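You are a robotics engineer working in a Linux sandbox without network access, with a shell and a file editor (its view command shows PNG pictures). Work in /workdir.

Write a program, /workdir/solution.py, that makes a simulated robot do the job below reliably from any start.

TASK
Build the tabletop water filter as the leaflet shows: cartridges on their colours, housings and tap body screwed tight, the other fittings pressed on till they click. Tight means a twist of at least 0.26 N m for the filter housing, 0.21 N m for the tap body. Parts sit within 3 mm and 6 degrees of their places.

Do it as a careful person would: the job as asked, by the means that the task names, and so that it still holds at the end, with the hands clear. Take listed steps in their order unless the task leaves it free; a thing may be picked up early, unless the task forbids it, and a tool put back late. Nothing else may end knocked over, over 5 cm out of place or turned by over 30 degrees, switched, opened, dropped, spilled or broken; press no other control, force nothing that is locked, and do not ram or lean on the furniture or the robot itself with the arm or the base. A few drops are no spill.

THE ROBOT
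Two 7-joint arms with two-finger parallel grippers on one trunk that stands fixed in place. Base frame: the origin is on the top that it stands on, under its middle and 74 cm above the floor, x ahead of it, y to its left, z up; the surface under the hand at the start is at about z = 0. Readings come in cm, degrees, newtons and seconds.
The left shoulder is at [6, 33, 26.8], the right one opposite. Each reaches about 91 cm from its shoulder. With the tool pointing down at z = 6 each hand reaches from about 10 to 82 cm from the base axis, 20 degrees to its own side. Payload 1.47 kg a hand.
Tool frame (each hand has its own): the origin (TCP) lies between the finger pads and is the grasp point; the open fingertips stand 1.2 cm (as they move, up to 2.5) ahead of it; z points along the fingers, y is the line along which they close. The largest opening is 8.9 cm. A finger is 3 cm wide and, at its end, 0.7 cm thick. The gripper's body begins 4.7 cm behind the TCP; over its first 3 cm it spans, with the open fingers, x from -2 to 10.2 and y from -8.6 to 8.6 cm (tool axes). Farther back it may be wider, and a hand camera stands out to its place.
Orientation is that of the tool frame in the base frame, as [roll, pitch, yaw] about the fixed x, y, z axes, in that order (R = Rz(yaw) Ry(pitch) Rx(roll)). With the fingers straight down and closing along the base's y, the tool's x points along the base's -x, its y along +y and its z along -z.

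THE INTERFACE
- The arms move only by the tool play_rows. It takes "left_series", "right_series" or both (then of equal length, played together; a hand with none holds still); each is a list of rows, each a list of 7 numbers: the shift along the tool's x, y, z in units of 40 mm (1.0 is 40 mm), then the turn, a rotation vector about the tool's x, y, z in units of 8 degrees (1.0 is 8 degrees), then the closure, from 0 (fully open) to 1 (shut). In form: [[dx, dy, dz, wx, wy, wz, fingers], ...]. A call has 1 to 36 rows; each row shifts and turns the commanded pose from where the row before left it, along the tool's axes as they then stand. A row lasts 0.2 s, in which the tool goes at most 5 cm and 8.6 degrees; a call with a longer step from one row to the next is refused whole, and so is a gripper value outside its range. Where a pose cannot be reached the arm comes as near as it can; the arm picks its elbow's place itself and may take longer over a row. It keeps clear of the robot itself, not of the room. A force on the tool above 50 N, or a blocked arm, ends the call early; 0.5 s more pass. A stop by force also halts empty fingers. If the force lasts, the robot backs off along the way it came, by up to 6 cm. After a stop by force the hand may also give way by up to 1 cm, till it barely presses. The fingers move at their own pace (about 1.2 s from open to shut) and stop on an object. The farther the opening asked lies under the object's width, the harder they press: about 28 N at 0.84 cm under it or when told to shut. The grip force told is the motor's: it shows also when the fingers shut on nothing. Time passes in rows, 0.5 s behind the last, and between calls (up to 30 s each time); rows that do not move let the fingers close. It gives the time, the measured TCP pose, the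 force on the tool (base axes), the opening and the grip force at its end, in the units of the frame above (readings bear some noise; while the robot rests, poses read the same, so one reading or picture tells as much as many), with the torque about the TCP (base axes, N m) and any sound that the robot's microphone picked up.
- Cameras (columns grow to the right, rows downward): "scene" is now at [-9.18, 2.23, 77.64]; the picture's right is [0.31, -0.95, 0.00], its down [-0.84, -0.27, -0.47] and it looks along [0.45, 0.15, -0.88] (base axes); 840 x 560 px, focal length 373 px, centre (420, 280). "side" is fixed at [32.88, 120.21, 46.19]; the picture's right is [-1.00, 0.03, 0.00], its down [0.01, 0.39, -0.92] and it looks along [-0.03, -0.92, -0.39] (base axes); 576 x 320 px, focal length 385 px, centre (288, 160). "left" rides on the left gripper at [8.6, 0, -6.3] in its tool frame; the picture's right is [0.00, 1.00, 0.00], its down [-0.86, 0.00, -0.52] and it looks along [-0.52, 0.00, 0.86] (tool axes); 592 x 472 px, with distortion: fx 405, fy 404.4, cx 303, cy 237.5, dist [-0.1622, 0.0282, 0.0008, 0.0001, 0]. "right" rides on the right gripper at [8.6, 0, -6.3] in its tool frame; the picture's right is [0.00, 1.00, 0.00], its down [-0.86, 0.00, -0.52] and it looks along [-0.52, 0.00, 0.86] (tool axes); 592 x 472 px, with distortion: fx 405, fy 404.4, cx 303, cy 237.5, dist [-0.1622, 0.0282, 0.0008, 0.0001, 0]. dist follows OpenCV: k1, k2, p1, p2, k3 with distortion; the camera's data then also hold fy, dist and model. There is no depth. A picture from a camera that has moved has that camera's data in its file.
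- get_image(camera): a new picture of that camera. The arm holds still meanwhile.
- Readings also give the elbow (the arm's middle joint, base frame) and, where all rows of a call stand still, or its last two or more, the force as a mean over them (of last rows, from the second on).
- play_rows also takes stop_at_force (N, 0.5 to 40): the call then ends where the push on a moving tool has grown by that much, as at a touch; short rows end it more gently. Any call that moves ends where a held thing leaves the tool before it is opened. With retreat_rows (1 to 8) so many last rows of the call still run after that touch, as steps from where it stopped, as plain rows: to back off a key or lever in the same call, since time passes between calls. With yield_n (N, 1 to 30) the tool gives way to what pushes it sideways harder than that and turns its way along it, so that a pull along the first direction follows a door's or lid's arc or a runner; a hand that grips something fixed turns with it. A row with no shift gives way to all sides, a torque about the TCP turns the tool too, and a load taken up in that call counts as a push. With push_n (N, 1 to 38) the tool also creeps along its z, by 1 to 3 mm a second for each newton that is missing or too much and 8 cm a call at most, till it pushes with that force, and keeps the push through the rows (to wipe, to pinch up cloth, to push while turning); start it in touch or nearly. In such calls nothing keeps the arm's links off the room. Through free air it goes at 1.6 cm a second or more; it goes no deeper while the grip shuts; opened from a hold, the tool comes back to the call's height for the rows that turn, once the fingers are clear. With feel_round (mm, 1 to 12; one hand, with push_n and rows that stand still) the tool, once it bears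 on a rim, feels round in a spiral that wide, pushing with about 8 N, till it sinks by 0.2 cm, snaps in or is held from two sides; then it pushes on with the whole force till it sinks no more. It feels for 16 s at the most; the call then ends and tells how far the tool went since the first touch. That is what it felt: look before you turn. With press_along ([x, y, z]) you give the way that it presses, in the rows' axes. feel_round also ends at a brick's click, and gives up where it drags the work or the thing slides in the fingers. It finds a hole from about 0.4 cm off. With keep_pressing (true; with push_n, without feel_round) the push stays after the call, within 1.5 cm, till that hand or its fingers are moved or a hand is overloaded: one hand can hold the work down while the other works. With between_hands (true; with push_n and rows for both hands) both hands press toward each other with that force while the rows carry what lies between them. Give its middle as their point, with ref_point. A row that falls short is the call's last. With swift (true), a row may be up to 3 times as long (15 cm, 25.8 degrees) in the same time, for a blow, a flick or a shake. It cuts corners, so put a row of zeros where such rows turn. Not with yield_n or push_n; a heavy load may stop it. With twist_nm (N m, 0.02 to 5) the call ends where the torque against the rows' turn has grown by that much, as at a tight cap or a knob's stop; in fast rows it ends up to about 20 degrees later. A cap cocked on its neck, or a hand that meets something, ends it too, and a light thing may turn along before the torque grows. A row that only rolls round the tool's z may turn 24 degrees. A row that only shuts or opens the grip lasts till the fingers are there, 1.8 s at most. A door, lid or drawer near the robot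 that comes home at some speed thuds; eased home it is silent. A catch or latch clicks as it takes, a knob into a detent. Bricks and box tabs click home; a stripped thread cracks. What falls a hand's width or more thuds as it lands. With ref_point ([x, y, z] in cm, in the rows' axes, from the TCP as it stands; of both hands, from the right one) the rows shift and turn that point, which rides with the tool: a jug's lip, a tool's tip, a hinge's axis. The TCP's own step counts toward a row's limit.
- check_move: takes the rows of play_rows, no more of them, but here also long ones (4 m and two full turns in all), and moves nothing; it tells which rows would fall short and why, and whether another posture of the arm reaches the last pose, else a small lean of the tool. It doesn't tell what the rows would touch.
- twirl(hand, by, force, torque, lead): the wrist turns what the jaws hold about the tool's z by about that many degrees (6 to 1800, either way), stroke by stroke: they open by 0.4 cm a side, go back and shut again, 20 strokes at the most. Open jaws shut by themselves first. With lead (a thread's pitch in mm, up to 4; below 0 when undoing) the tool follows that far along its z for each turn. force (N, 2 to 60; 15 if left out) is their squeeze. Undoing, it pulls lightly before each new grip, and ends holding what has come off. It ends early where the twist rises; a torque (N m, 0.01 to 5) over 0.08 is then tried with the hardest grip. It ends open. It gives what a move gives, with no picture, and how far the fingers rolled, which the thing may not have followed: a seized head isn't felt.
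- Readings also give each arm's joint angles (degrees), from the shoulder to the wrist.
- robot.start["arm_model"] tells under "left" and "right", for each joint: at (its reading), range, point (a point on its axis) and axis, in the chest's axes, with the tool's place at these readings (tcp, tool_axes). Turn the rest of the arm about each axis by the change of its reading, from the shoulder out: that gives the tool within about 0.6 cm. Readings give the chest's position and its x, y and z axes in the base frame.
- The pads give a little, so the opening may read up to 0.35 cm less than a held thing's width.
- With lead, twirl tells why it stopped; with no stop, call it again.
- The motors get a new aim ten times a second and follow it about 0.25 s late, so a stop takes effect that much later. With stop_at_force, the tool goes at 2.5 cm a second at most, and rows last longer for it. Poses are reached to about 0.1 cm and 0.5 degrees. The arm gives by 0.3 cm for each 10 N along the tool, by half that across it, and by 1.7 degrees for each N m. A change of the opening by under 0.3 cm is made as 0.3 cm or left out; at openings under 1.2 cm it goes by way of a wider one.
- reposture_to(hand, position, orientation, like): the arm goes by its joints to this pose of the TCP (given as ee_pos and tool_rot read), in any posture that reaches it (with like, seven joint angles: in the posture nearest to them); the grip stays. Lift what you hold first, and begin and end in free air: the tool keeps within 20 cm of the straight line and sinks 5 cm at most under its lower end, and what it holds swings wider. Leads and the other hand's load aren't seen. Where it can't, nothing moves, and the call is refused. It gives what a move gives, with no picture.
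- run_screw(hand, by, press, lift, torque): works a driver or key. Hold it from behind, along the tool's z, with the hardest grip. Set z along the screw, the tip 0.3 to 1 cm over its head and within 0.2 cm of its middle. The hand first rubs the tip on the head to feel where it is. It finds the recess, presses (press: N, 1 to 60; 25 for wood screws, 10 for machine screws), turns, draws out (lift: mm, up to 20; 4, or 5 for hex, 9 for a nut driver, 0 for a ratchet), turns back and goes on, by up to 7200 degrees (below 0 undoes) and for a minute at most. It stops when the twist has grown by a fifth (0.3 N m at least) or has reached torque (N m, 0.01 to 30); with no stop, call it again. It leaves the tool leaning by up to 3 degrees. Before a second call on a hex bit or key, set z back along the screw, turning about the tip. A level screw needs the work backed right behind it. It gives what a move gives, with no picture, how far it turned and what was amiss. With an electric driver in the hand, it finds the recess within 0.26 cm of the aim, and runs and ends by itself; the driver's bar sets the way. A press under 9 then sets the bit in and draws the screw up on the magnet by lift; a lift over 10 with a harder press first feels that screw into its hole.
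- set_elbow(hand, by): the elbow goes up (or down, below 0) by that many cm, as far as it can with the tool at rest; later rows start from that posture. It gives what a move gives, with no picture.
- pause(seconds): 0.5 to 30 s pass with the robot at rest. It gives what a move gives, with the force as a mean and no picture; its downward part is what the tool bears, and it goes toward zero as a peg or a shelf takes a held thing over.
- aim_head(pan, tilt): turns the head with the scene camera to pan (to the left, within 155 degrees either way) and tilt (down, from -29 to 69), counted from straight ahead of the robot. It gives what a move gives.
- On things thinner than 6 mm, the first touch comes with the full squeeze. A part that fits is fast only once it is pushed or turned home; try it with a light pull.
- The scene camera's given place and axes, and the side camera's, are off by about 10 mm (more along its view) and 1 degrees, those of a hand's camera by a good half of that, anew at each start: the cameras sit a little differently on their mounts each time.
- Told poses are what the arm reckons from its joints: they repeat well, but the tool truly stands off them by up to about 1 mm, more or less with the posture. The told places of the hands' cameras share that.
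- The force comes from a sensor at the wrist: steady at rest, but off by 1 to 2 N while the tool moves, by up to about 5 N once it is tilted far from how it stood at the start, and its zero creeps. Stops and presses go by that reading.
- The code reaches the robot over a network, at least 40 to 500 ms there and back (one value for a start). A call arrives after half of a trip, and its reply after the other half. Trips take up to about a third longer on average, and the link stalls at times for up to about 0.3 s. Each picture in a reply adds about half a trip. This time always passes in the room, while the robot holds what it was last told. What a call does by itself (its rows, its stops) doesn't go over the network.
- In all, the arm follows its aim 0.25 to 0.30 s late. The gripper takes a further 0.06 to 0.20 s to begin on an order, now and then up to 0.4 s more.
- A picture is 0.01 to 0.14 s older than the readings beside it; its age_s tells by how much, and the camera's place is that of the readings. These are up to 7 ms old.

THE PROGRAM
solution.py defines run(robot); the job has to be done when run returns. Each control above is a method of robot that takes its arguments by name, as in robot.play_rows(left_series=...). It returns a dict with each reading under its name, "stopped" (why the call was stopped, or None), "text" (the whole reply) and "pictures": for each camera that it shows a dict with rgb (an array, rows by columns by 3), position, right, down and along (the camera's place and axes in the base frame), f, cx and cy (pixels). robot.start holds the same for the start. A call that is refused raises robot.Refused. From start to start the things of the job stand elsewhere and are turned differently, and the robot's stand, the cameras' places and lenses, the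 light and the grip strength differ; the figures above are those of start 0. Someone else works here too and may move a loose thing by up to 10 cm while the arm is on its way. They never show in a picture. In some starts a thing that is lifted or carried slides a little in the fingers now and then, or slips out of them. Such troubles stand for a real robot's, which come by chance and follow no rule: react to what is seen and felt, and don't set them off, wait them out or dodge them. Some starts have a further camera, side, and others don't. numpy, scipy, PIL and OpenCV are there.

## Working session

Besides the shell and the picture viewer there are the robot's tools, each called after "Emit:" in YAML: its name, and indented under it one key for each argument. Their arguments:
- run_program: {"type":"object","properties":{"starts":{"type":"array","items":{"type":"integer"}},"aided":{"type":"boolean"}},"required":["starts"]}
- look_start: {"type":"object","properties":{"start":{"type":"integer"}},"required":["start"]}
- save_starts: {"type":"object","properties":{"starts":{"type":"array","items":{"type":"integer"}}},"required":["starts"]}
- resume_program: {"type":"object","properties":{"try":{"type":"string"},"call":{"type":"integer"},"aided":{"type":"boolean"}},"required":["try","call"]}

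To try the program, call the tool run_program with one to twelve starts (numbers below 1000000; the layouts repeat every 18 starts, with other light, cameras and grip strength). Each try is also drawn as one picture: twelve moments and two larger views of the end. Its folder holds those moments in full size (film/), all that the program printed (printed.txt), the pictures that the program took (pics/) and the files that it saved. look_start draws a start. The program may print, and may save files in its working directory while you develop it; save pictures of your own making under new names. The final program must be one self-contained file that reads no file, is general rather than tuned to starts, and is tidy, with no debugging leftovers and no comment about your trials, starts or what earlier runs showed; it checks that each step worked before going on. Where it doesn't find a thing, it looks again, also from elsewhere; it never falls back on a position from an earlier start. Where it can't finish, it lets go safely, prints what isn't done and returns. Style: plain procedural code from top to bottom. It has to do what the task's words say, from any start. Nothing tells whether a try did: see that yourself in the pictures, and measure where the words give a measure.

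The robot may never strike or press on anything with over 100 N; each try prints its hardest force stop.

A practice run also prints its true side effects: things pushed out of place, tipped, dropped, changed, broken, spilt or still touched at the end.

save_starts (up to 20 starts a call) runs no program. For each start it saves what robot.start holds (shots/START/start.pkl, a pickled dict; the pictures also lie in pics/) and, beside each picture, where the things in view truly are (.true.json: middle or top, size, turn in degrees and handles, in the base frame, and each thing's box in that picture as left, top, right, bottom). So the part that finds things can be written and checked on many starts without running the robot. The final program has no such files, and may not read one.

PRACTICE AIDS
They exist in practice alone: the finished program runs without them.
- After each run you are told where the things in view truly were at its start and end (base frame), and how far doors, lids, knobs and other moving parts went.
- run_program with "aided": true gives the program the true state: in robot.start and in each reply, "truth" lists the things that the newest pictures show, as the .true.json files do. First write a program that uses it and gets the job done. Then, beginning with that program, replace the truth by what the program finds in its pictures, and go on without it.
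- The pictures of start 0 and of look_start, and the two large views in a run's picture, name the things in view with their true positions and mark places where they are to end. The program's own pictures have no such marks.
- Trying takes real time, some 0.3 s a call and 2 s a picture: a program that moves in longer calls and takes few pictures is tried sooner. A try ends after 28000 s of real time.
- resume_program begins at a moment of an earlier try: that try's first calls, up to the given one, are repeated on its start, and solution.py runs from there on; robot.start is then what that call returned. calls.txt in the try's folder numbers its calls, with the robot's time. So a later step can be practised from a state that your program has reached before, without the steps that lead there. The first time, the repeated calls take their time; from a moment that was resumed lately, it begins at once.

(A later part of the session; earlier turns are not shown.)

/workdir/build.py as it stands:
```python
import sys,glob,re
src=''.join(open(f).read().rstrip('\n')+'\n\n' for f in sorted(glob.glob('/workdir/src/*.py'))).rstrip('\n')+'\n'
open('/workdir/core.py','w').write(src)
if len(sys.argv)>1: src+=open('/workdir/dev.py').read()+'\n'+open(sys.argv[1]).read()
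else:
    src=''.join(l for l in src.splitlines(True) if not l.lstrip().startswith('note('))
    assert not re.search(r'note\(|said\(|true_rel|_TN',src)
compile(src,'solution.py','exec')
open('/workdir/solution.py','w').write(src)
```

Emit:
run_program:
  starts: [198,203,204,205,206,207,208,209,211,213,214,215]

```text
start 198: the program ran to its end; ended at 1474 s after 662 calls; force stops 0; side effects: none; picture: runs/022_start198/film.png
truly, at the start (base frame, cm): filter base middle [37.6, 21.1, 3.1], turned -96.0 degrees; sealing ring middle [26.4, 63.6, 1.4], turned -90.0 degrees; yellow cartridge middle [52.2, 36.6, 4.6], turned 145.0 degrees; sealing ring middle [26.4, 55.0, 1.4], turned -90.0 degrees; black cartridge middle [35.5, 73.7, 4.6], turned 71.0 degrees; sealing ring middle [26.4, 46.4, 1.4], turned -90.0 degrees; green cartridge middle [35.0, 55.0, 5.1], turned -90.0 degrees; tap washer middle [26.9, -20.7, 1.5], turned -88.0 degrees; drip well middle [35.2, -20.4, 1.4], turned -88.0 degrees; drip grid middle [34.9, -11.1, 1.8], turned -88.0 degrees; filter housing middle [56.1, 61.1, 2.8], turned -133.0 degrees; filter housing middle [43.6, 55.0, 5.6], turned -90.0 degrees; filter housing middle [41.2, 49.9, 3.3], turned 56.0 degrees; red elbow middle [20.3, 31.5, 0.8], turned -48.0 degrees; orange elbow middle [24.0, -3.2, 1.4], turned 9.0 degrees; pressure gauge middle [12.0, -4.8, 1.7], turned 151.0 degrees
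truly, at the end (base frame, cm): filter base middle [37.6, 21.1, 3.1], turned -96.0 degrees; sealing ring middle [42.2, 32.6, 3.9], turned -159.0 degrees; yellow cartridge middle [42.3, 32.7, 8.3], turned 136.0 degrees; sealing ring middle [40.5, 15.8, 3.9], turned -167.0 degrees; black cartridge middle [41.5, 24.2, 8.3], turned 3.0 degrees; sealing ring middle [41.4, 24.1, 3.9], turned 150.0 degrees; green cartridge middle [40.6, 15.8, 8.3], turned -156.0 degrees; tap washer middle [33.0, 16.0, 4.0], turned 25.0 degrees; drip well middle [32.6, 9.4, 4.6], turned 84.0 degrees; drip grid middle [32.7, 9.3, 5.4], turned -96.0 degrees; filter housing middle [41.4, 24.2, 9.2], turned -112.0 degrees; filter housing middle [42.3, 32.6, 9.2], turned -140.0 degrees; filter housing middle [40.5, 15.7, 9.2], turned -22.0 degrees; red elbow middle [34.6, 35.5, 5.4], turned -96.0 degrees; orange elbow middle [34.1, 31.0, 5.4], turned -96.0 degrees; pressure gauge middle [34.1, 26.0, 5.4], turned 43.0 degrees
Looking for the black cartridge, because it is not where it was.
Looking for the housing, because it is not where it was.
Looking for the mineral cartridge, because it is not where it was.
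Trying anew, because there is no free way for the right hand.
Looking for the mineral cartridge, because it is not where it was.
1474 2814 94

start 203: the program ran to its end; ended at 1345 s after 636 calls; force stops 0; side effects: none; picture: runs/022_start203/film.png
truly, at the start (base frame, cm): filter base middle [27.2, -5.2, 3.1], turned -88.0 degrees; sealing ring middle [21.0, 38.3, 1.4], turned -91.0 degrees; yellow cartridge middle [58.3, 7.5, 4.6], turned 18.0 degrees; sealing ring middle [20.8, 29.7, 1.4], turned -91.0 degrees; black cartridge middle [54.2, 22.7, 4.6], turned -16.0 degrees; sealing ring middle [20.7, 21.1, 1.4], turned -91.0 degrees; green cartridge middle [28.6, 30.3, 5.1], turned -173.0 degrees; tap washer middle [22.1, -46.2, 1.5], turned -94.0 degrees; drip well middle [30.4, -46.8, 1.4], turned -94.0 degrees; drip grid middle [31.1, -37.5, 1.8], turned -94.0 degrees; filter housing middle [9.6, 47.2, 2.8], turned 133.0 degrees; filter housing middle [38.0, 29.4, 5.6], turned -91.0 degrees; filter housing middle [37.9, 20.8, 5.6], turned -91.0 degrees; red elbow middle [22.6, -58.7, 0.8], turned -128.0 degrees; pressure gauge middle [7.0, -17.0, 1.7], turned -118.0 degrees; flow knob middle [22.6, -39.6, 1.6], turned -94.0 degrees
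truly, at the end (base frame, cm): filter base middle [27.0, -5.2, 3.1], turned -88.0 degrees; sealing ring middle [30.2, 7.0, 3.9], turned -102.0 degrees; yellow cartridge middle [30.2, 6.9, 8.3], turned -4.0 degrees; sealing ring middle [30.7, -10.2, 3.9], turned -40.0 degrees; black cartridge middle [30.4, -1.6, 8.3], turned -67.0 degrees; sealing ring middle [30.4, -1.7, 3.9], turned -139.0 degrees; green cartridge middle [30.6, -10.1, 8.3], turned 143.0 degrees; tap washer middle [23.2, -10.8, 4.0], turned 133.0 degrees; drip well middle [23.6, -17.5, 4.6], turned 92.0 degrees; drip grid middle [23.6, -17.5, 5.4], turned -89.0 degrees; filter housing middle [30.7, -10.1, 9.2], turned 56.0 degrees; filter housing middle [30.2, 6.9, 9.2], turned -100.0 degrees; filter housing middle [30.4, -1.6, 9.2], turned -137.0 degrees; red elbow middle [22.1, 8.7, 5.4], turned -89.0 degrees; orange elbow middle [22.3, 4.2, 5.4], turned -88.0 degrees; pressure gauge middle [22.9, -0.8, 5.4], turned 104.0 degrees
Trying anew, because there is no free way for the left hand.
1344 2676 69

start 204: the program ran to its end; ended at 1482 s after 696 calls; force stops 0; side effects: none; picture: runs/022_start204/film.png
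truly, at the start (base frame, cm): filter base middle [28.0, -1.3, 3.1], turned -90.0 degrees; sealing ring middle [21.4, 38.6, 1.4], turned -90.0 degrees; yellow cartridge middle [45.7, 9.2, 4.6], turned -113.0 degrees; sealing ring middle [21.4, 30.0, 1.4], turned -90.0 degrees; black cartridge middle [26.4, 48.9, 4.6], turned -154.0 degrees; sealing ring middle [21.4, 21.4, 1.4], turned -90.0 degrees; green cartridge middle [29.9, 27.7, 5.1], turned -134.0 degrees; tap washer middle [23.5, -47.1, 1.5], turned -89.0 degrees; drip well middle [31.8, -46.9, 1.4], turned -89.0 degrees; drip grid middle [31.7, -37.6, 1.8], turned -89.0 degrees; filter housing middle [49.5, 45.6, 2.8], turned 43.0 degrees; filter housing middle [38.6, 30.0, 5.6], turned -90.0 degrees; filter housing middle [38.6, 21.4, 5.6], turned -90.0 degrees; red elbow middle [23.8, -24.0, 1.1], turned 122.0 degrees; orange elbow middle [2.7, -41.5, 0.8], turned 47.0 degrees; pressure gauge middle [13.2, -10.7, 1.7], turned -122.0 degrees
truly, at the end (base frame, cm): filter base middle [28.0, -1.3, 3.1], turned -90.0 degrees; sealing ring middle [31.5, 10.7, 3.9], turned 134.0 degrees; yellow cartridge middle [31.6, 10.7, 8.3], turned -96.0 degrees; sealing ring middle [31.5, -6.4, 3.9], turned -15.0 degrees; black cartridge middle [31.6, 2.2, 8.3], turned 114.0 degrees; sealing ring middle [31.5, 2.1, 3.9], turned -131.0 degrees; green cartridge middle [31.5, -6.3, 8.3], turned 173.0 degrees; tap washer middle [24.0, -6.8, 4.0], turned 102.0 degrees; drip well middle [24.1, -13.5, 4.6], turned -90.0 degrees; drip grid middle [24.1, -13.5, 5.4], turned -90.0 degrees; filter housing middle [31.5, -6.4, 9.2], turned -80.0 degrees; filter housing middle [31.5, 2.1, 9.2], turned -144.0 degrees; filter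 housing middle [31.6, 10.6, 9.2], turned -113.0 degrees; red elbow middle [23.6, 12.7, 5.4], turned -90.0 degrees; orange elbow middle [23.6, 8.2, 5.4], turned -90.0 degrees; pressure gauge middle [24.1, 3.2, 5.4], turned 150.0 degrees
Looking for the housing, because it is not where it was.
Trying anew, because the flow knob has slid in the fingers.
Looking for the red elbow, because it has slipped out of the fingers.
1482 2898 96

start 205: the program ran to its end; ended at 1342 s after 658 calls; force stops 0; side effects: none; picture: runs/022_start205/film.png
truly, at the start (base frame, cm): filter base middle [30.4, 9.7, 3.1], turned -93.0 degrees; sealing ring middle [26.4, 53.6, 1.4], turned -90.0 degrees; yellow cartridge middle [45.6, 52.9, 5.1], turned -93.0 degrees; sealing ring middle [26.4, 45.0, 1.4], turned -90.0 degrees; black cartridge middle [53.5, 29.3, 4.6], turned -144.0 degrees; sealing ring middle [26.4, 36.4, 1.4], turned -90.0 degrees; green cartridge middle [32.9, 48.2, 5.1], turned -13.0 degrees; tap washer middle [26.4, -32.8, 1.5], turned -92.0 degrees; drip well middle [34.7, -33.0, 1.4], turned -92.0 degrees; drip grid middle [34.9, -23.7, 1.8], turned -92.0 degrees; filter housing middle [40.0, 63.8, 2.8], turned -46.0 degrees; filter housing middle [43.6, 45.0, 5.6], turned -90.0 degrees; filter housing middle [43.6, 36.4, 5.6], turned -90.0 degrees; red elbow middle [11.5, 1.9, 0.8], turned -34.0 degrees; orange elbow middle [24.3, -13.5, 1.4], turned 145.0 degrees; pressure gauge middle [47.0, 4.3, 1.7], turned -151.0 degrees
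truly, at the end (base frame, cm): filter base middle [30.3, 9.7, 3.1], turned -93.0 degrees; sealing ring middle [34.4, 21.5, 3.9], turned 177.0 degrees; yellow cartridge middle [34.5, 21.5, 8.3], turned -146.0 degrees; sealing ring middle [34.0, 13.0, 3.9], turned 53.0 degrees; black cartridge middle [34.0, 13.0, 8.3], turned -170.0 degrees; sealing ring middle [33.5, 4.5, 3.9], turned 75.0 degrees; green cartridge middle [33.6, 4.5, 8.3], turned -78.0 degrees; tap washer middle [26.1, 4.4, 4.0], turned -146.0 degrees; drip well middle [25.9, -2.3, 4.6], turned -93.0 degrees; drip grid middle [26.0, -2.3, 5.4], turned -92.0 degrees; filter housing middle [33.6, 4.5, 9.2], turned 71.0 degrees; filter housing middle [34.4, 21.5, 9.2], turned -157.0 degrees; filter housing middle [34.0, 13.0, 9.2], turned -131.0 degrees; red elbow middle [26.5, 23.9, 5.4], turned -93.0 degrees; orange elbow middle [26.3, 19.4, 5.4], turned -93.0 degrees; pressure gauge middle [26.6, 14.4, 5.4], turned -178.0 degrees
Looking for the green cartridge, because it has slipped out of the fingers.
Looking for the orange elbow, because it has slipped out of the fingers.
Looking for the spout, because it has slipped out of the fingers.
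1342 2672 89

start 206: the program ran to its end; ended at 1249 s after 628 calls; force stops 0; side effects: none; picture: runs/022_start206/film.png
truly, at the start (base frame, cm): filter base middle [32.7, -8.6, 3.1], turned -89.0 degrees; sealing ring middle [27.0, 32.7, 1.4], turned -90.0 degrees; yellow cartridge middle [55.1, 8.7, 4.6], turned 131.0 degrees; sealing ring middle [27.0, 24.1, 1.4], turned -90.0 degrees; black cartridge middle [29.0, 42.0, 4.6], turned 63.0 degrees; sealing ring middle [27.0, 15.5, 1.4], turned -90.0 degrees; green cartridge middle [38.0, 22.2, 5.1], turned 88.0 degrees; tap washer middle [26.5, -50.3, 1.5], turned -94.0 degrees; drip well middle [34.8, -50.9, 1.4], turned -94.0 degrees; drip grid middle [35.5, -41.6, 1.8], turned -94.0 degrees; filter housing middle [35.8, 29.0, 3.3], turned -123.0 degrees; filter housing middle [44.2, 24.0, 5.6], turned -90.0 degrees; filter housing middle [44.2, 15.4, 5.6], turned -90.0 degrees; red elbow middle [29.1, -62.0, 0.8], turned -80.0 degrees; orange elbow middle [21.6, -34.8, 0.8], turned -111.0 degrees; pressure gauge middle [16.8, -18.2, 1.7], turned -167.0 degrees
truly, at the end (base frame, cm): filter base middle [32.7, -8.6, 3.1], turned -89.0 degrees; sealing ring middle [36.2, -13.6, 3.9], turned -73.0 degrees; yellow cartridge middle [36.1, 3.4, 8.3], turned 144.0 degrees; sealing ring middle [36.1, -5.0, 3.9], turned 173.0 degrees; black cartridge middle [36.2, -5.0, 8.3], turned -7.0 degrees; sealing ring middle [36.0, 3.5, 3.9], turned -101.0 degrees; green cartridge middle [36.3, -13.5, 8.3], turned 39.0 degrees; tap washer middle [28.8, -14.1, 4.0], turned 95.0 degrees; drip well middle [29.0, -20.9, 4.6], turned 91.0 degrees; drip grid middle [29.0, -20.9,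 5.4], turned -89.0 degrees; filter housing middle [36.2, -13.6, 9.2], turned 154.0 degrees; filter housing middle [36.1, -5.1, 9.2], turned -134.0 degrees; filter housing middle [36.0, 3.4, 9.2], turned -115.0 degrees; red elbow middle [28.0, 5.3, 5.4], turned -89.0 degrees; orange elbow middle [28.1, 0.8, 5.4], turned -89.0 degrees; pressure gauge middle [28.6, -4.2, 5.4], turned 103.0 degrees
1249 2602 76

start 207: the program ran to its end; ended at 1385 s after 704 calls; force stops 0; side effects: none; picture: runs/022_start207/film.png
truly, at the start (base frame, cm): filter base middle [29.0, 6.5, 3.1], turned -90.0 degrees; sealing ring middle [21.4, 48.6, 1.4], turned -90.0 degrees; yellow cartridge middle [19.9, 60.2, 4.6], turned -104.0 degrees; sealing ring middle [21.4, 40.0, 1.4], turned -90.0 degrees; black cartridge middle [47.3, 18.5, 4.6], turned 150.0 degrees; sealing ring middle [21.4, 31.4, 1.4], turned -90.0 degrees; green cartridge middle [31.6, 37.5, 5.1], turned 27.0 degrees; tap washer middle [21.2, -35.8, 1.5], turned -90.0 degrees; drip well middle [29.5, -35.8, 1.4], turned -90.0 degrees; drip grid middle [29.5, -26.5, 1.8], turned -90.0 degrees; filter housing middle [32.7, 57.4, 2.8], turned -33.0 degrees; filter housing middle [38.6, 40.0, 5.6], turned -90.0 degrees; filter housing middle [38.6, 31.4, 5.6], turned -90.0 degrees; red elbow middle [14.6, -4.3, 0.8], turned -91.0 degrees; orange elbow middle [16.7, -10.5, 0.8], turned 23.0 degrees; pressure gauge middle [19.7, -18.0, 2.2], turned 173.0 degrees
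truly, at the end (base frame, cm): filter base middle [29.0, 6.4, 3.1], turned -90.0 degrees; sealing ring middle [32.5, 18.4, 3.9], turned -84.0 degrees; yellow cartridge middle [32.5, 18.4, 8.3], turned 158.0 degrees; sealing ring middle [32.6, 1.5, 3.9], turned -90.0 degrees; black cartridge middle [32.5, 10.0, 8.3], turned 123.0 degrees; sealing ring middle [32.6, 10.0, 3.9], turned -79.0 degrees; green cartridge middle [32.5, 1.4, 8.3], turned -32.0 degrees; tap washer middle [24.9, 0.9, 4.0], turned 60.0 degrees; drip well middle [25.2, -5.7, 4.6], turned 89.0 degrees; drip grid middle [25.1, -5.8, 5.4], turned -90.0 degrees; filter housing middle [32.5, 1.4, 9.2], turned 36.0 degrees; filter housing middle [32.5, 9.9, 9.2], turned -148.0 degrees; filter housing middle [32.6, 18.4, 9.2], turned -86.0 degrees; red elbow middle [24.6, 20.4, 5.4], turned -90.0 degrees; orange elbow middle [24.6, 15.9, 5.4], turned -90.0 degrees; pressure gauge middle [25.0, 10.9, 5.4], turned 64.0 degrees
Looking for the ring, because it is not where it was.
Trying anew, because the fingers met something beside the tap washer.
Trying anew, because the spot for the tap body is not free.
Looking for the orange elbow, because it is not where it was.
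1385 2765 108

start 208: the program ran to its end; ended at 1563 s after 797 calls; force stops 0; side effects: none; picture: runs/022_start208/film.png
truly, at the start (base frame, cm): filter base middle [34.0, -3.5, 3.1], turned -90.0 degrees; sealing ring middle [26.4, 38.6, 1.4], turned -90.0 degrees; yellow cartridge middle [21.0, 11.1, 4.6], turned 121.0 degrees; sealing ring middle [26.4, 30.0, 1.4], turned -90.0 degrees; black cartridge middle [54.9, 31.4, 4.6], turned -178.0 degrees; sealing ring middle [26.4, 21.4, 1.4], turned -90.0 degrees; green cartridge middle [35.8, 36.0, 5.1], turned 65.0 degrees; tap washer middle [26.2, -45.8, 1.5], turned -90.0 degrees; drip well middle [11.0, -11.2, 0.9], turned 73.0 degrees; drip grid middle [34.5, -36.5, 1.8], turned -90.0 degrees; filter housing middle [54.8, 10.3, 2.8], turned 139.0 degrees; filter housing middle [43.6, 30.0, 5.6], turned -90.0 degrees; filter housing middle [38.2, 22.6, 3.3], turned -94.0 degrees; red elbow middle [11.0, -21.8, 0.8], turned 42.0 degrees; orange elbow middle [50.3, -27.3, 0.8], turned -28.0 degrees; pressure gauge middle [31.0, -26.9, 2.2], turned 128.0 degrees
truly, at the end (base frame, cm): filter base middle [34.0, -3.5, 3.1], turned -90.0 degrees; sealing ring middle [37.5, 8.5, 3.9], turned 101.0 degrees; yellow cartridge middle [37.5, 8.5, 8.3], turned 107.0 degrees; sealing ring middle [37.5, -0.1, 3.9], turned -77.0 degrees; black cartridge middle [37.5, 0.0, 8.3], turned 130.0 degrees; sealing ring middle [37.4, -8.5, 3.9], turned -125.0 degrees; green cartridge middle [37.5, -8.5, 8.3], turned 17.0 degrees; tap washer middle [30.0, -9.0, 4.0], turned 90.0 degrees; drip well middle [30.1, -15.6, 4.6], turned -90.0 degrees; drip grid middle [30.1, -15.6, 5.4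], turned -90.0 degrees; filter housing middle [37.5, 0.0, 9.2], turned 76.0 degrees; filter housing middle [37.5, 8.5, 9.2], turned -131.0 degrees; filter housing middle [37.5, -8.5, 9.2], turned 39.0 degrees; red elbow middle [29.5, 10.5, 5.4], turned -91.0 degrees; orange elbow middle [29.5, 6.0, 5.4], turned -90.0 degrees; pressure gauge middle [30.0, 1.0, 5.4], turned 167.0 degrees
Trying anew, because the fingers met something beside the housing.
Looking for the tap body, because it has slipped out of the fingers.
Trying anew, because the fingers did not get the tap body.
Looking for the tap body, because it is not where it was.
1563 3006 123

start 209: the program ran to its end; ended at 1333 s after 633 calls; force stops 0; side effects: none; picture: runs/022_start209/film.png
truly, at the start (base frame, cm): filter base middle [34.0, -8.5, 3.1], turned -90.0 degrees; sealing ring middle [28.0, 31.2, 1.4], turned -87.0 degrees; yellow cartridge middle [6.7, 22.4, 4.6], turned 136.0 degrees; sealing ring middle [28.5, 22.6, 1.4], turned -87.0 degrees; black cartridge middle [58.2, 35.2, 4.6], turned 149.0 degrees; sealing ring middle [28.9, 14.0, 1.4], turned -87.0 degrees; green cartridge middle [37.9, 18.8, 5.1], turned 70.0 degrees; tap washer middle [27.8, -53.6, 1.5], turned -92.0 degrees; drip well middle [36.1, -54.0, 1.4], turned -92.0 degrees; drip grid middle [36.5, -44.7, 1.8], turned -92.0 degrees; filter housing middle [29.4, 43.0, 2.8], turned 160.0 degrees; filter housing middle [45.7, 23.5, 5.6], turned -87.0 degrees; filter housing middle [46.1, 14.9, 5.6], turned -87.0 degrees; red elbow middle [26.3, -28.7, 0.8], turned -54.0 degrees; orange elbow middle [47.4, -22.1, 0.8], turned -36.0 degrees; pressure gauge middle [18.5, -32.4, 1.7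], turned 86.0 degrees
truly, at the end (base frame, cm): filter base middle [34.0, -8.5, 3.1], turned -90.0 degrees; sealing ring middle [37.5, -13.4, 3.9], turned -66.0 degrees; yellow cartridge middle [37.5, 3.6, 8.3], turned -94.0 degrees; sealing ring middle [37.4, -4.9, 3.9], turned -180.0 degrees; black cartridge middle [37.5, -5.0, 8.3], turned 99.0 degrees; sealing ring middle [37.5, 3.5, 3.9], turned -91.0 degrees; green cartridge middle [37.5, -13.5, 8.3], turned 38.0 degrees; tap washer middle [29.9, -14.0, 4.0], turned 99.0 degrees; drip well middle [30.1, -20.7, 4.6], turned 90.0 degrees; drip grid middle [30.1, -20.7, 5.4], turned -90.0 degrees; filter housing middle [37.5, -13.5, 9.2], turned 17.0 degrees; filter housing middle [37.5, 3.5, 9.2], turned -98.0 degrees; filter housing middle [37.5, -5.0, 9.2], turned -123.0 degrees; red elbow middle [29.5, 5.5, 5.4], turned -90.0 degrees; orange elbow middle [29.5, 1.0, 5.4], turned -90.0 degrees; pressure gauge middle [30.0, -4.0, 5.4], turned -172.0 degrees
Looking for the flow knob, because it is not where it was.
1332 2652 69

start 211: the program ran to its end; ended at 1346 s after 662 calls; force stops 0; side effects: none; picture: runs/022_start211/film.png
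truly, at the start (base frame, cm): filter base middle [31.7, 23.9, 3.1], turned -32.0 degrees; sealing ring middle [26.4, 63.6, 1.4], turned -90.0 degrees; yellow cartridge middle [37.1, 45.8, 5.1], turned 86.0 degrees; sealing ring middle [26.4, 55.0, 1.4], turned -90.0 degrees; black cartridge middle [57.6, 47.8, 4.6], turned 4.0 degrees; sealing ring middle [26.4, 46.4, 1.4], turned -90.0 degrees; green cartridge middle [34.0, 56.1, 5.1], turned 103.0 degrees; tap washer middle [25.8, -25.1, 1.5], turned -91.0 degrees; drip well middle [34.1, -25.2, 1.4], turned -91.0 degrees; drip grid middle [34.2, -15.9, 1.8], turned -91.0 degrees; filter housing middle [12.5, 64.8, 2.8], turned -108.0 degrees; filter housing middle [43.6, 55.0, 5.6], turned -90.0 degrees; filter housing middle [43.6, 46.4, 5.6], turned -90.0 degrees; red elbow middle [46.2, 0.8, 0.8], turned 75.0 degrees; orange elbow middle [20.7, -14.4, 0.8], turned -27.0 degrees; pressure gauge middle [38.1, 2.8, 1.7], turned -38.0 degrees
truly, at the end (base frame, cm): filter base middle [31.6, 23.9, 3.1], turned -31.0 degrees; sealing ring middle [37.7, 24.3, 3.9], turned -161.0 degrees; yellow cartridge middle [23.2, 33.2, 8.3], turned -88.0 degrees; sealing ring middle [23.2, 33.1, 3.9], turned 71.0 degrees; black cartridge middle [30.5, 28.7, 8.3], turned -20.0 degrees; sealing ring middle [30.5, 28.7, 3.9], turned -160.0 degrees; green cartridge middle [37.8, 24.3, 8.3], turned 51.0 degrees; tap washer middle [34.2, 17.7, 4.0], turned -101.0 degrees; drip well middle [40.1, 14.3, 4.6], turned -31.0 degrees; drip grid middle [40.1, 14.3, 5.4], turned -32.0 degrees; filter housing middle [37.7, 24.3, 9.2], turned 72.0 degrees; filter housing middle [30.5, 28.7, 9.2], turned -134.0 degrees; filter housing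 middle [23.2, 33.1, 9.2], turned 157.0 degrees; red elbow middle [17.3, 27.3, 5.4], turned -32.0 degrees; orange elbow middle [21.2, 25.0, 5.4], turned -31.0 degrees; pressure gauge middle [25.7, 22.8, 5.4], turned -58.0 degrees
Looking for the mineral cartridge, because it is not where it was.
Looking for the mineral cartridge, because it is not where it was.
Looking for the mineral cartridge, because it is not where it was.
Trying anew, because the flow knob has slid in the fingers.
1346 2715 83

start 213: the program ran to its end; ended at 1275 s after 605 calls; force stops 0; side effects: none; picture: runs/022_start213/film.png
truly, at the start (base frame, cm): filter base middle [29.0, -3.5, 3.1], turned -90.0 degrees; sealing ring middle [21.4, 38.6, 1.4], turned -90.0 degrees; yellow cartridge middle [2.8, 9.1, 4.6], turned 38.0 degrees; sealing ring middle [21.4, 30.0, 1.4], turned -90.0 degrees; black cartridge middle [17.5, 5.4, 4.6], turned 113.0 degrees; sealing ring middle [21.4, 21.4, 1.4], turned -90.0 degrees; green cartridge middle [30.2, 23.8, 5.1], turned 66.0 degrees; tap washer middle [21.2, -45.8, 1.5], turned -90.0 degrees; drip well middle [4.6, -47.9, 0.9], turned -137.0 degrees; drip grid middle [29.5, -36.5, 1.8], turned -90.0 degrees; filter housing middle [49.2, 34.0, 2.8], turned 89.0 degrees; filter housing middle [38.6, 30.0, 5.6], turned -90.0 degrees; filter housing middle [38.6, 21.4, 5.6], turned -90.0 degrees; red elbow middle [23.7, -26.4, 1.3], turned -145.0 degrees; orange elbow middle [10.1, -16.8, 0.8], turned -176.0 degrees; pressure gauge middle [33.4, -28.4, 2.2], turned 0.0 degrees
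truly, at the end (base frame, cm): filter base middle [29.0, -3.5, 3.1], turned -90.0 degrees; sealing ring middle [32.6, 8.4, 3.9], turned -156.0 degrees; yellow cartridge middle [32.6, 8.4, 8.3], turned -67.0 degrees; sealing ring middle [32.5, -8.6, 3.9], turned -135.0 degrees; black cartridge middle [32.5, 0.0, 8.3], turned 127.0 degrees; sealing ring middle [32.5, -0.1, 3.9], turned -123.0 degrees; green cartridge middle [32.5, -8.6, 8.3], turned 27.0 degrees; tap washer middle [25.0, -9.0, 4.0], turned 102.0 degrees; drip well middle [25.1, -15.7, 4.6], turned 90.0 degrees; drip grid middle [25.1, -15.7, 5.4], turned -90.0 degrees; filter housing middle [32.5, -8.5, 9.2], turned 58.0 degrees; filter housing middle [32.5, 0.0, 9.2], turned -142.0 degrees; filter housing middle [32.5, 8.5, 9.2], turned -99.0 degrees; red elbow middle [24.5, 10.5, 5.4], turned -90.0 degrees; orange elbow middle [24.5, 6.0, 5.4], turned -90.0 degrees; pressure gauge middle [25.0, 1.0, 5.4], turned 171.0 degrees
1274 2627 79

start 214: the program ran to its end; ended at 1377 s after 721 calls; force stops 0; side effects: none; picture: runs/022_start214/film.png
truly, at the start (base frame, cm): filter base middle [34.0, 1.5, 3.1], turned -90.0 degrees; sealing ring middle [26.4, 43.6, 1.4], turned -90.0 degrees; yellow cartridge middle [55.6, 9.0, 4.6], turned -148.0 degrees; sealing ring middle [26.4, 35.0, 1.4], turned -90.0 degrees; black cartridge middle [12.8, 11.5, 4.6], turned -24.0 degrees; sealing ring middle [26.4, 26.4, 1.4], turned -90.0 degrees; green cartridge middle [36.9, 36.8, 5.1], turned -32.0 degrees; tap washer middle [27.1, -40.5, 1.5], turned -90.0 degrees; drip well middle [35.4, -40.5, 1.4], turned -90.0 degrees; drip grid middle [35.4, -31.2, 1.8], turned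 -90.0 degrees; filter housing middle [53.5, 50.3, 2.8], turned 140.0 degrees; filter housing middle [43.6, 35.0, 5.6], turned -90.0 degrees; filter housing middle [43.6, 26.4, 5.6], turned -90.0 degrees; red elbow middle [19.8, -47.8, 0.8], turned 122.0 degrees; orange elbow middle [30.1, -21.7, 1.3], turned -49.0 degrees; pressure gauge middle [17.7, -11.8, 1.7], turned 44.0 degrees
truly, at the end (base frame, cm): filter base middle [34.0, 1.5, 3.1], turned -90.0 degrees; sealing ring middle [37.4, 5.0, 3.9], turned 161.0 degrees; yellow cartridge middle [37.6, 13.5, 8.3], turned -102.0 degrees; sealing ring middle [37.6, 13.4, 3.9], turned -111.0 degrees; black cartridge middle [37.5, 5.0, 8.3], turned -52.0 degrees; sealing ring middle [37.5, -3.5, 3.9], turned -124.0 degrees; green cartridge middle [37.5, -3.5, 8.3], turned -93.0 degrees; tap washer middle [29.9, -4.0, 4.0], turned 137.0 degrees; drip well middle [30.1, -10.6, 4.6], turned -90.0 degrees; drip grid middle [30.1, -10.6, 5.4], turned -90.0 degrees; filter housing middle [37.5, -3.5, 9.2], turned -52.0 degrees; filter housing middle [37.5, 5.0, 9.2], turned -147.0 degrees; filter housing middle [37.5, 13.5, 9.2], turned -84.0 degrees; red elbow middle [29.5, 15.5, 5.4], turned -90.0 degrees; orange elbow middle [29.5, 11.0, 5.4], turned -90.0 degrees; pressure gauge middle [30.0, 6.0, 5.4], turned -63.0 degrees
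Trying anew, because the ring has slid in the fingers.
Looking for the orange elbow, because it has slipped out of the fingers.
Trying anew, because the orange elbow has slid in the fingers.
Looking for the orange elbow, because it is not where it was.
Trying anew, because the spot for the orange elbow is not free.
1377 2700 99

start 215: the program ran to its end; ended at 1274 s after 639 calls; force stops 0; side effects: none; picture: runs/022_start215/film.png
truly, at the start (base frame, cm): filter base middle [27.5, -3.5, 3.1], turned -89.0 degrees; sealing ring middle [21.4, 38.6, 1.4], turned -90.0 degrees; yellow cartridge middle [12.4, 5.8, 4.6], turned -71.0 degrees; sealing ring middle [21.4, 30.0, 1.4], turned -90.0 degrees; black cartridge middle [17.0, 48.4, 4.6], turned -75.0 degrees; sealing ring middle [21.4, 21.4, 1.4], turned -90.0 degrees; green cartridge middle [30.0, 30.0, 5.1], turned -90.0 degrees; tap washer middle [21.2, -45.8, 1.5], turned -90.0 degrees; drip well middle [29.5, -45.8, 1.4], turned -90.0 degrees; drip grid middle [29.5, -36.5, 1.8], turned -90.0 degrees; filter housing middle [45.3, 9.3, 2.8], turned -143.0 degrees; filter housing middle [38.6, 30.1, 5.6], turned -90.0 degrees; filter housing middle [37.1, 21.8, 3.3], turned 133.0 degrees; red elbow middle [4.4, -47.6, 0.8], turned -133.0 degrees; orange elbow middle [5.5, -8.3, 0.8], turned 13.0 degrees; pressure gauge middle [26.5, -27.1, 2.2], turned 176.0 degrees
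truly, at the end (base frame, cm): filter base middle [27.4, -3.4, 3.1], turned -89.0 degrees; sealing ring middle [31.0, -8.4, 3.9], turned 178.0 degrees; yellow cartridge middle [30.7, 8.6, 8.3], turned -88.0 degrees; sealing ring middle [30.9, 0.1, 3.9], turned -50.0 degrees; black cartridge middle [30.9, 0.2, 8.3], turned -25.0 degrees; sealing ring middle [30.7, 8.5, 3.9], turned -140.0 degrees; green cartridge middle [31.1, -8.4, 8.3], turned -141.0 degrees; tap washer middle [23.6, -9.0, 4.0], turned 100.0 degrees; drip well middle [23.8, -15.7, 4.6], turned 91.0 degrees; drip grid middle [23.8, -15.7, 5.4], turned -89.0 degrees; filter housing middle [30.9, 0.1, 9.2], turned 86.0 degrees; filter housing middle [30.7, 8.6, 9.2], turned -147.0 degrees; filter housing middle [31.0, -8.4, 9.2], turned -68.0 degrees; red elbow middle [22.7, 10.5, 5.4], turned -89.0 degrees; orange elbow middle [22.8, 6.0, 5.4], turned -89.0 degrees; pressure gauge middle [23.4, 1.0, 5.4], turned 65.0 degrees
1273 2620 69
```

```bash
cd /workdir && ls runs/022_start198 runs/022_start198/film | head -50 | tr '\n' ' '; python3 -c "
import cv2;print(cv2.imread('runs/022_start198/film.png').shape)"; for s in 198 203 204 205 206 207 208 209 211 213 214 215; do echo "$s $(grep -c -E 'ERROR' runs/022_start$s/notes.txt) fell:$(grep -c 'fell short' runs/022_start$s/notes.txt) noway:$(grep -c 'no way' runs/022_start$s/notes.txt) snaps:$(grep -E ' (push|felt|touch) ' runs/022_start$s/notes.txt | grep -c -E 'snap|click') bear:$(grep -c ' bear ' runs/022_start$s/notes.txt) tw: $(awk '/ twist /{t=$4} / after (housing|tap body)/{printf t" "}' runs/022_start$s/notes.txt) spout: $(grep 'after spout' runs/022_start$s/notes.txt | cut -d' ' -f5-11)"; done
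```

```text
runs/022_start198: calls.txt film film.png log.pkl notes.txt o pics printed.txt solution.py state0043.pkl state0059.pkl state0072.pkl state0089.pkl state0099.pkl state0167.pkl state0180.pkl state0208.pkl state0249.pkl state0302.pkl state0314.pkl state0334.pkl state0426.pkl state0438.pkl state0521.pkl state0536.pkl state0569.pkl state0611.pkl state0630.pkl  runs/022_start198/film: 00_0s.png 01_33s.png 02_107s.png 03_156s.png 04_227s.png 05_358s.png 06_496s.png 07_768s.png 08_901s.png 09_1060s.png 10_1306s.png 11_1474s.png (1000, 1280, 3)
198 0 fell:0 noway:21 snaps:6 bear:0 tw: 0.77 0.41 0.43 0.33  spout: 0.65 [0.19 0.04 -0.05 0.21 -1.69 -0.62]
203 0 fell:4 noway:1 snaps:6 bear:1 tw: 0.68 0.39 0.45 0.38  spout: 0.64 [0.01 -0.13 0.10 -0.43 -0.35 0.75]
204 0 fell:0 noway:0 snaps:6 bear:1 tw: 0.47 0.38 0.42 0.30  spout: 0.59 [0.05 0.09 0.11 0.73 -0.93 0.19]
205 0 fell:1 noway:0 snaps:6 bear:1 tw: 0.42 0.51 0.62 0.34  spout: 0.56 [-0.04 0.01 -0.02 -0.19 -0.64 -1.72]
206 0 fell:0 noway:0 snaps:6 bear:1 tw: 0.75 0.50 0.71 0.33  spout: 0.63 [-0.03 -0.12 0.10 -0.80 -0.20 -2.02]
207 0 fell:1 noway:3 snaps:6 bear:1 tw: 0.46 0.66 0.62 0.39  spout: 0.63 [0.08 0.13 0.06 1.00 -0.86 0.62]
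208 0 fell:0 noway:0 snaps:6 bear:3 tw: 0.41 0.58 0.57 0.33  spout: 0.58 [0.17 -0.03 0 0.04 -1.13 -0.28]
209 0 fell:0 noway:1 snaps:6 bear:0 tw: 0.45 0.67 0.42 0.36  spout: 0.65 [0.12 0.01 0 0.22 -1.22 -0.33]
211 0 fell:0 noway:0 snaps:6 bear:0 tw: 0.51 0.42 0.42 0.36  spout: 0.63 [-0.04 -0.13 0.03 -0.82 -0.20 0.52]
213 0 fell:0 noway:0 snaps:6 bear:1 tw: 0.37 0.62 0.67 0.42  spout: 0.53 [0.13 0.12 0.03 0.76 -1.34 -1.19]
214 0 fell:0 noway:0 snaps:6 bear:1 tw: 0.39 0.74 0.44 0.31  spout: 0.67 [-0.05 -0.11 -0.04 -0.85 0.27 -0.38]
215 0 fell:0 noway:0 snaps:6 bear:1 tw: 0.37 0.45 0.53 0.43  spout: 0.59 [0 -0.12 0.11 -0.64 -0.64 0.11]
```

View /workdir/runs/022_start211/film.png

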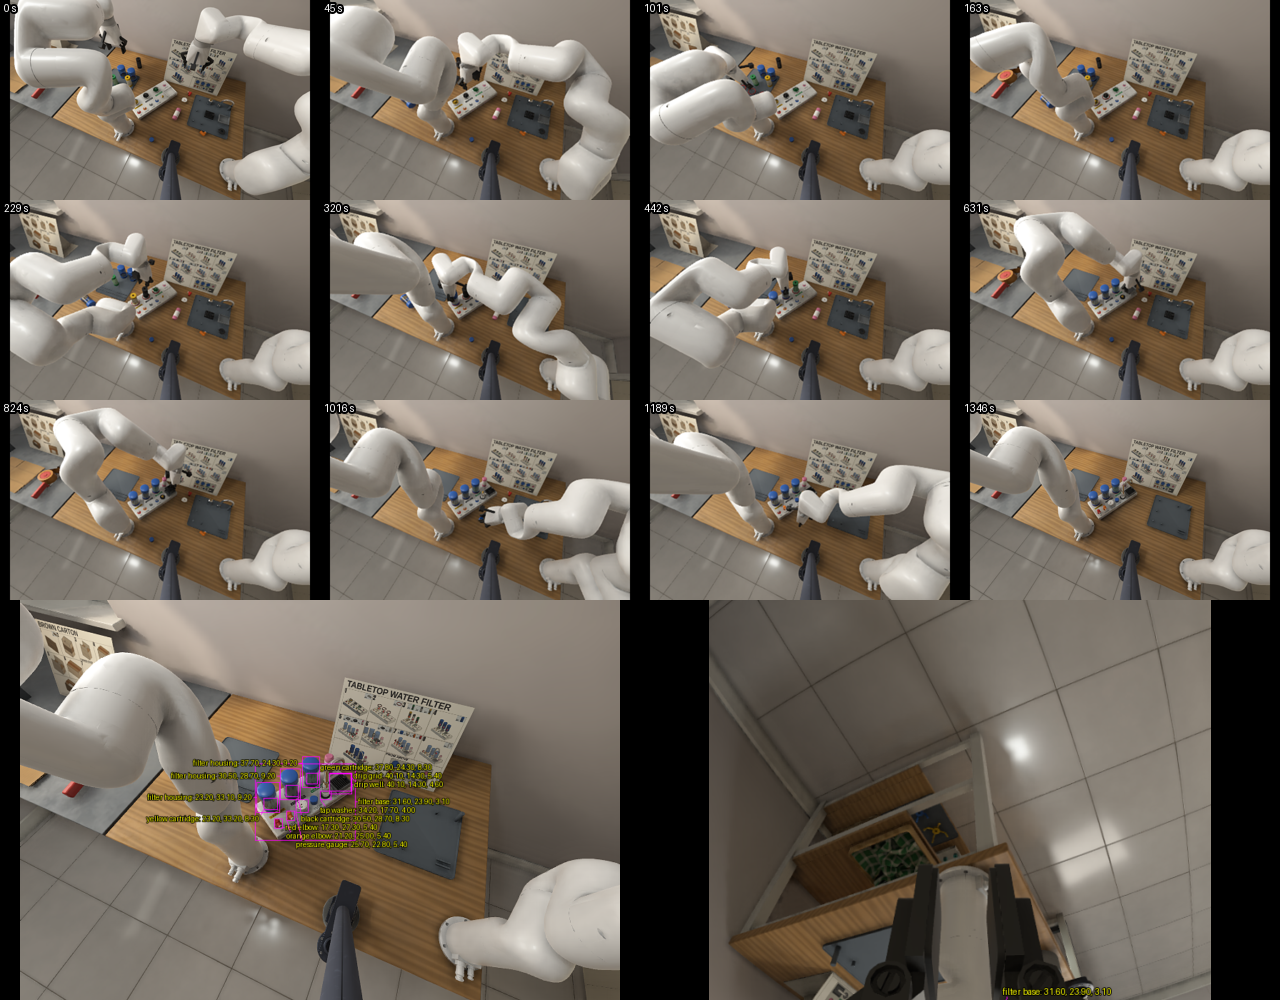

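```bash
cd /workdir; ls; python3 build.py; wc solution.py; awk 'length>125' solution.py | wc -l
```

```text
__pycache__
build.py
c6.pkl
cal1.pkl
cal1.py
cl.sh
core.py
dev.py
dv.py
e1.py
e10.py
e11.py
e12.py
e2.py
e3.py
e4.py
e5.py
e6.py
e7.py
e8.py
e9.py
ed.py
fake.py
kin0.py
lg.py
lib0.py
m1.pkl
m1.py
m10.py
m11.py
m2.pkl
m2.py
m3.py
m4.py
m5.py
m6.py
m7.py
m8.py
m9.pkl
m9.py
mkw.py
mont.py
ortho.py
ov.py
pics
runs
shots
smp_drip_grid.pkl
smp_drip_well.pkl
smp_flow_knob.pkl
smp_gauge.pkl
smp_spout.pkl
smp_tap_body.pkl
smp_tap_washer.pkl
solution.py
src
src_c10
src_c11
src_c12
src_c13
src_c14
src_c15
src_c15pre
src_c3
src_c6
src_c7
src_c8
src_c9
start0
t1.py
t10.py
t11.py
t12.py
t13.py
t14.py
t15.py
t16.py
t17.py
t18.py
t19.py
t2.py
t20.py
t21.py
t22.py
t23.py
t24.py
t25.py
t26.py
t27.py
t28.py
t29.py
t3.py
t30.py
t31.py
t32.py
t33.py
t34.py
t35.py
t36.py
t37.py
t38.py
t39.py
t4.py
t40.py
t41.py
t42.py
t43.py
t44.py
t45.py
t46.py
t47.py
t48.py
t49.py
t5.py
t50.py
t51.py
t52.py
t53.py
t54.py
t55.py
t56.py
t57.py
t58.py
t59.py
t6.py
t60.py
t61.py
t62.py
t63.py
t64.py
t65.py
t66.py
t67.py
t68.py
t69.py
t7.py
t70.py
t71.py
t72.py
t73.py
t74.py
t75.py
t76.py
t77.py
t78.py
t79.py
t8.py
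t80.py
t81.py
t82.py
t83.py
t9.py
u.py
v
vis0.py
w
wood.pkl
x
  2370  15803 119093 solution.py
19
```

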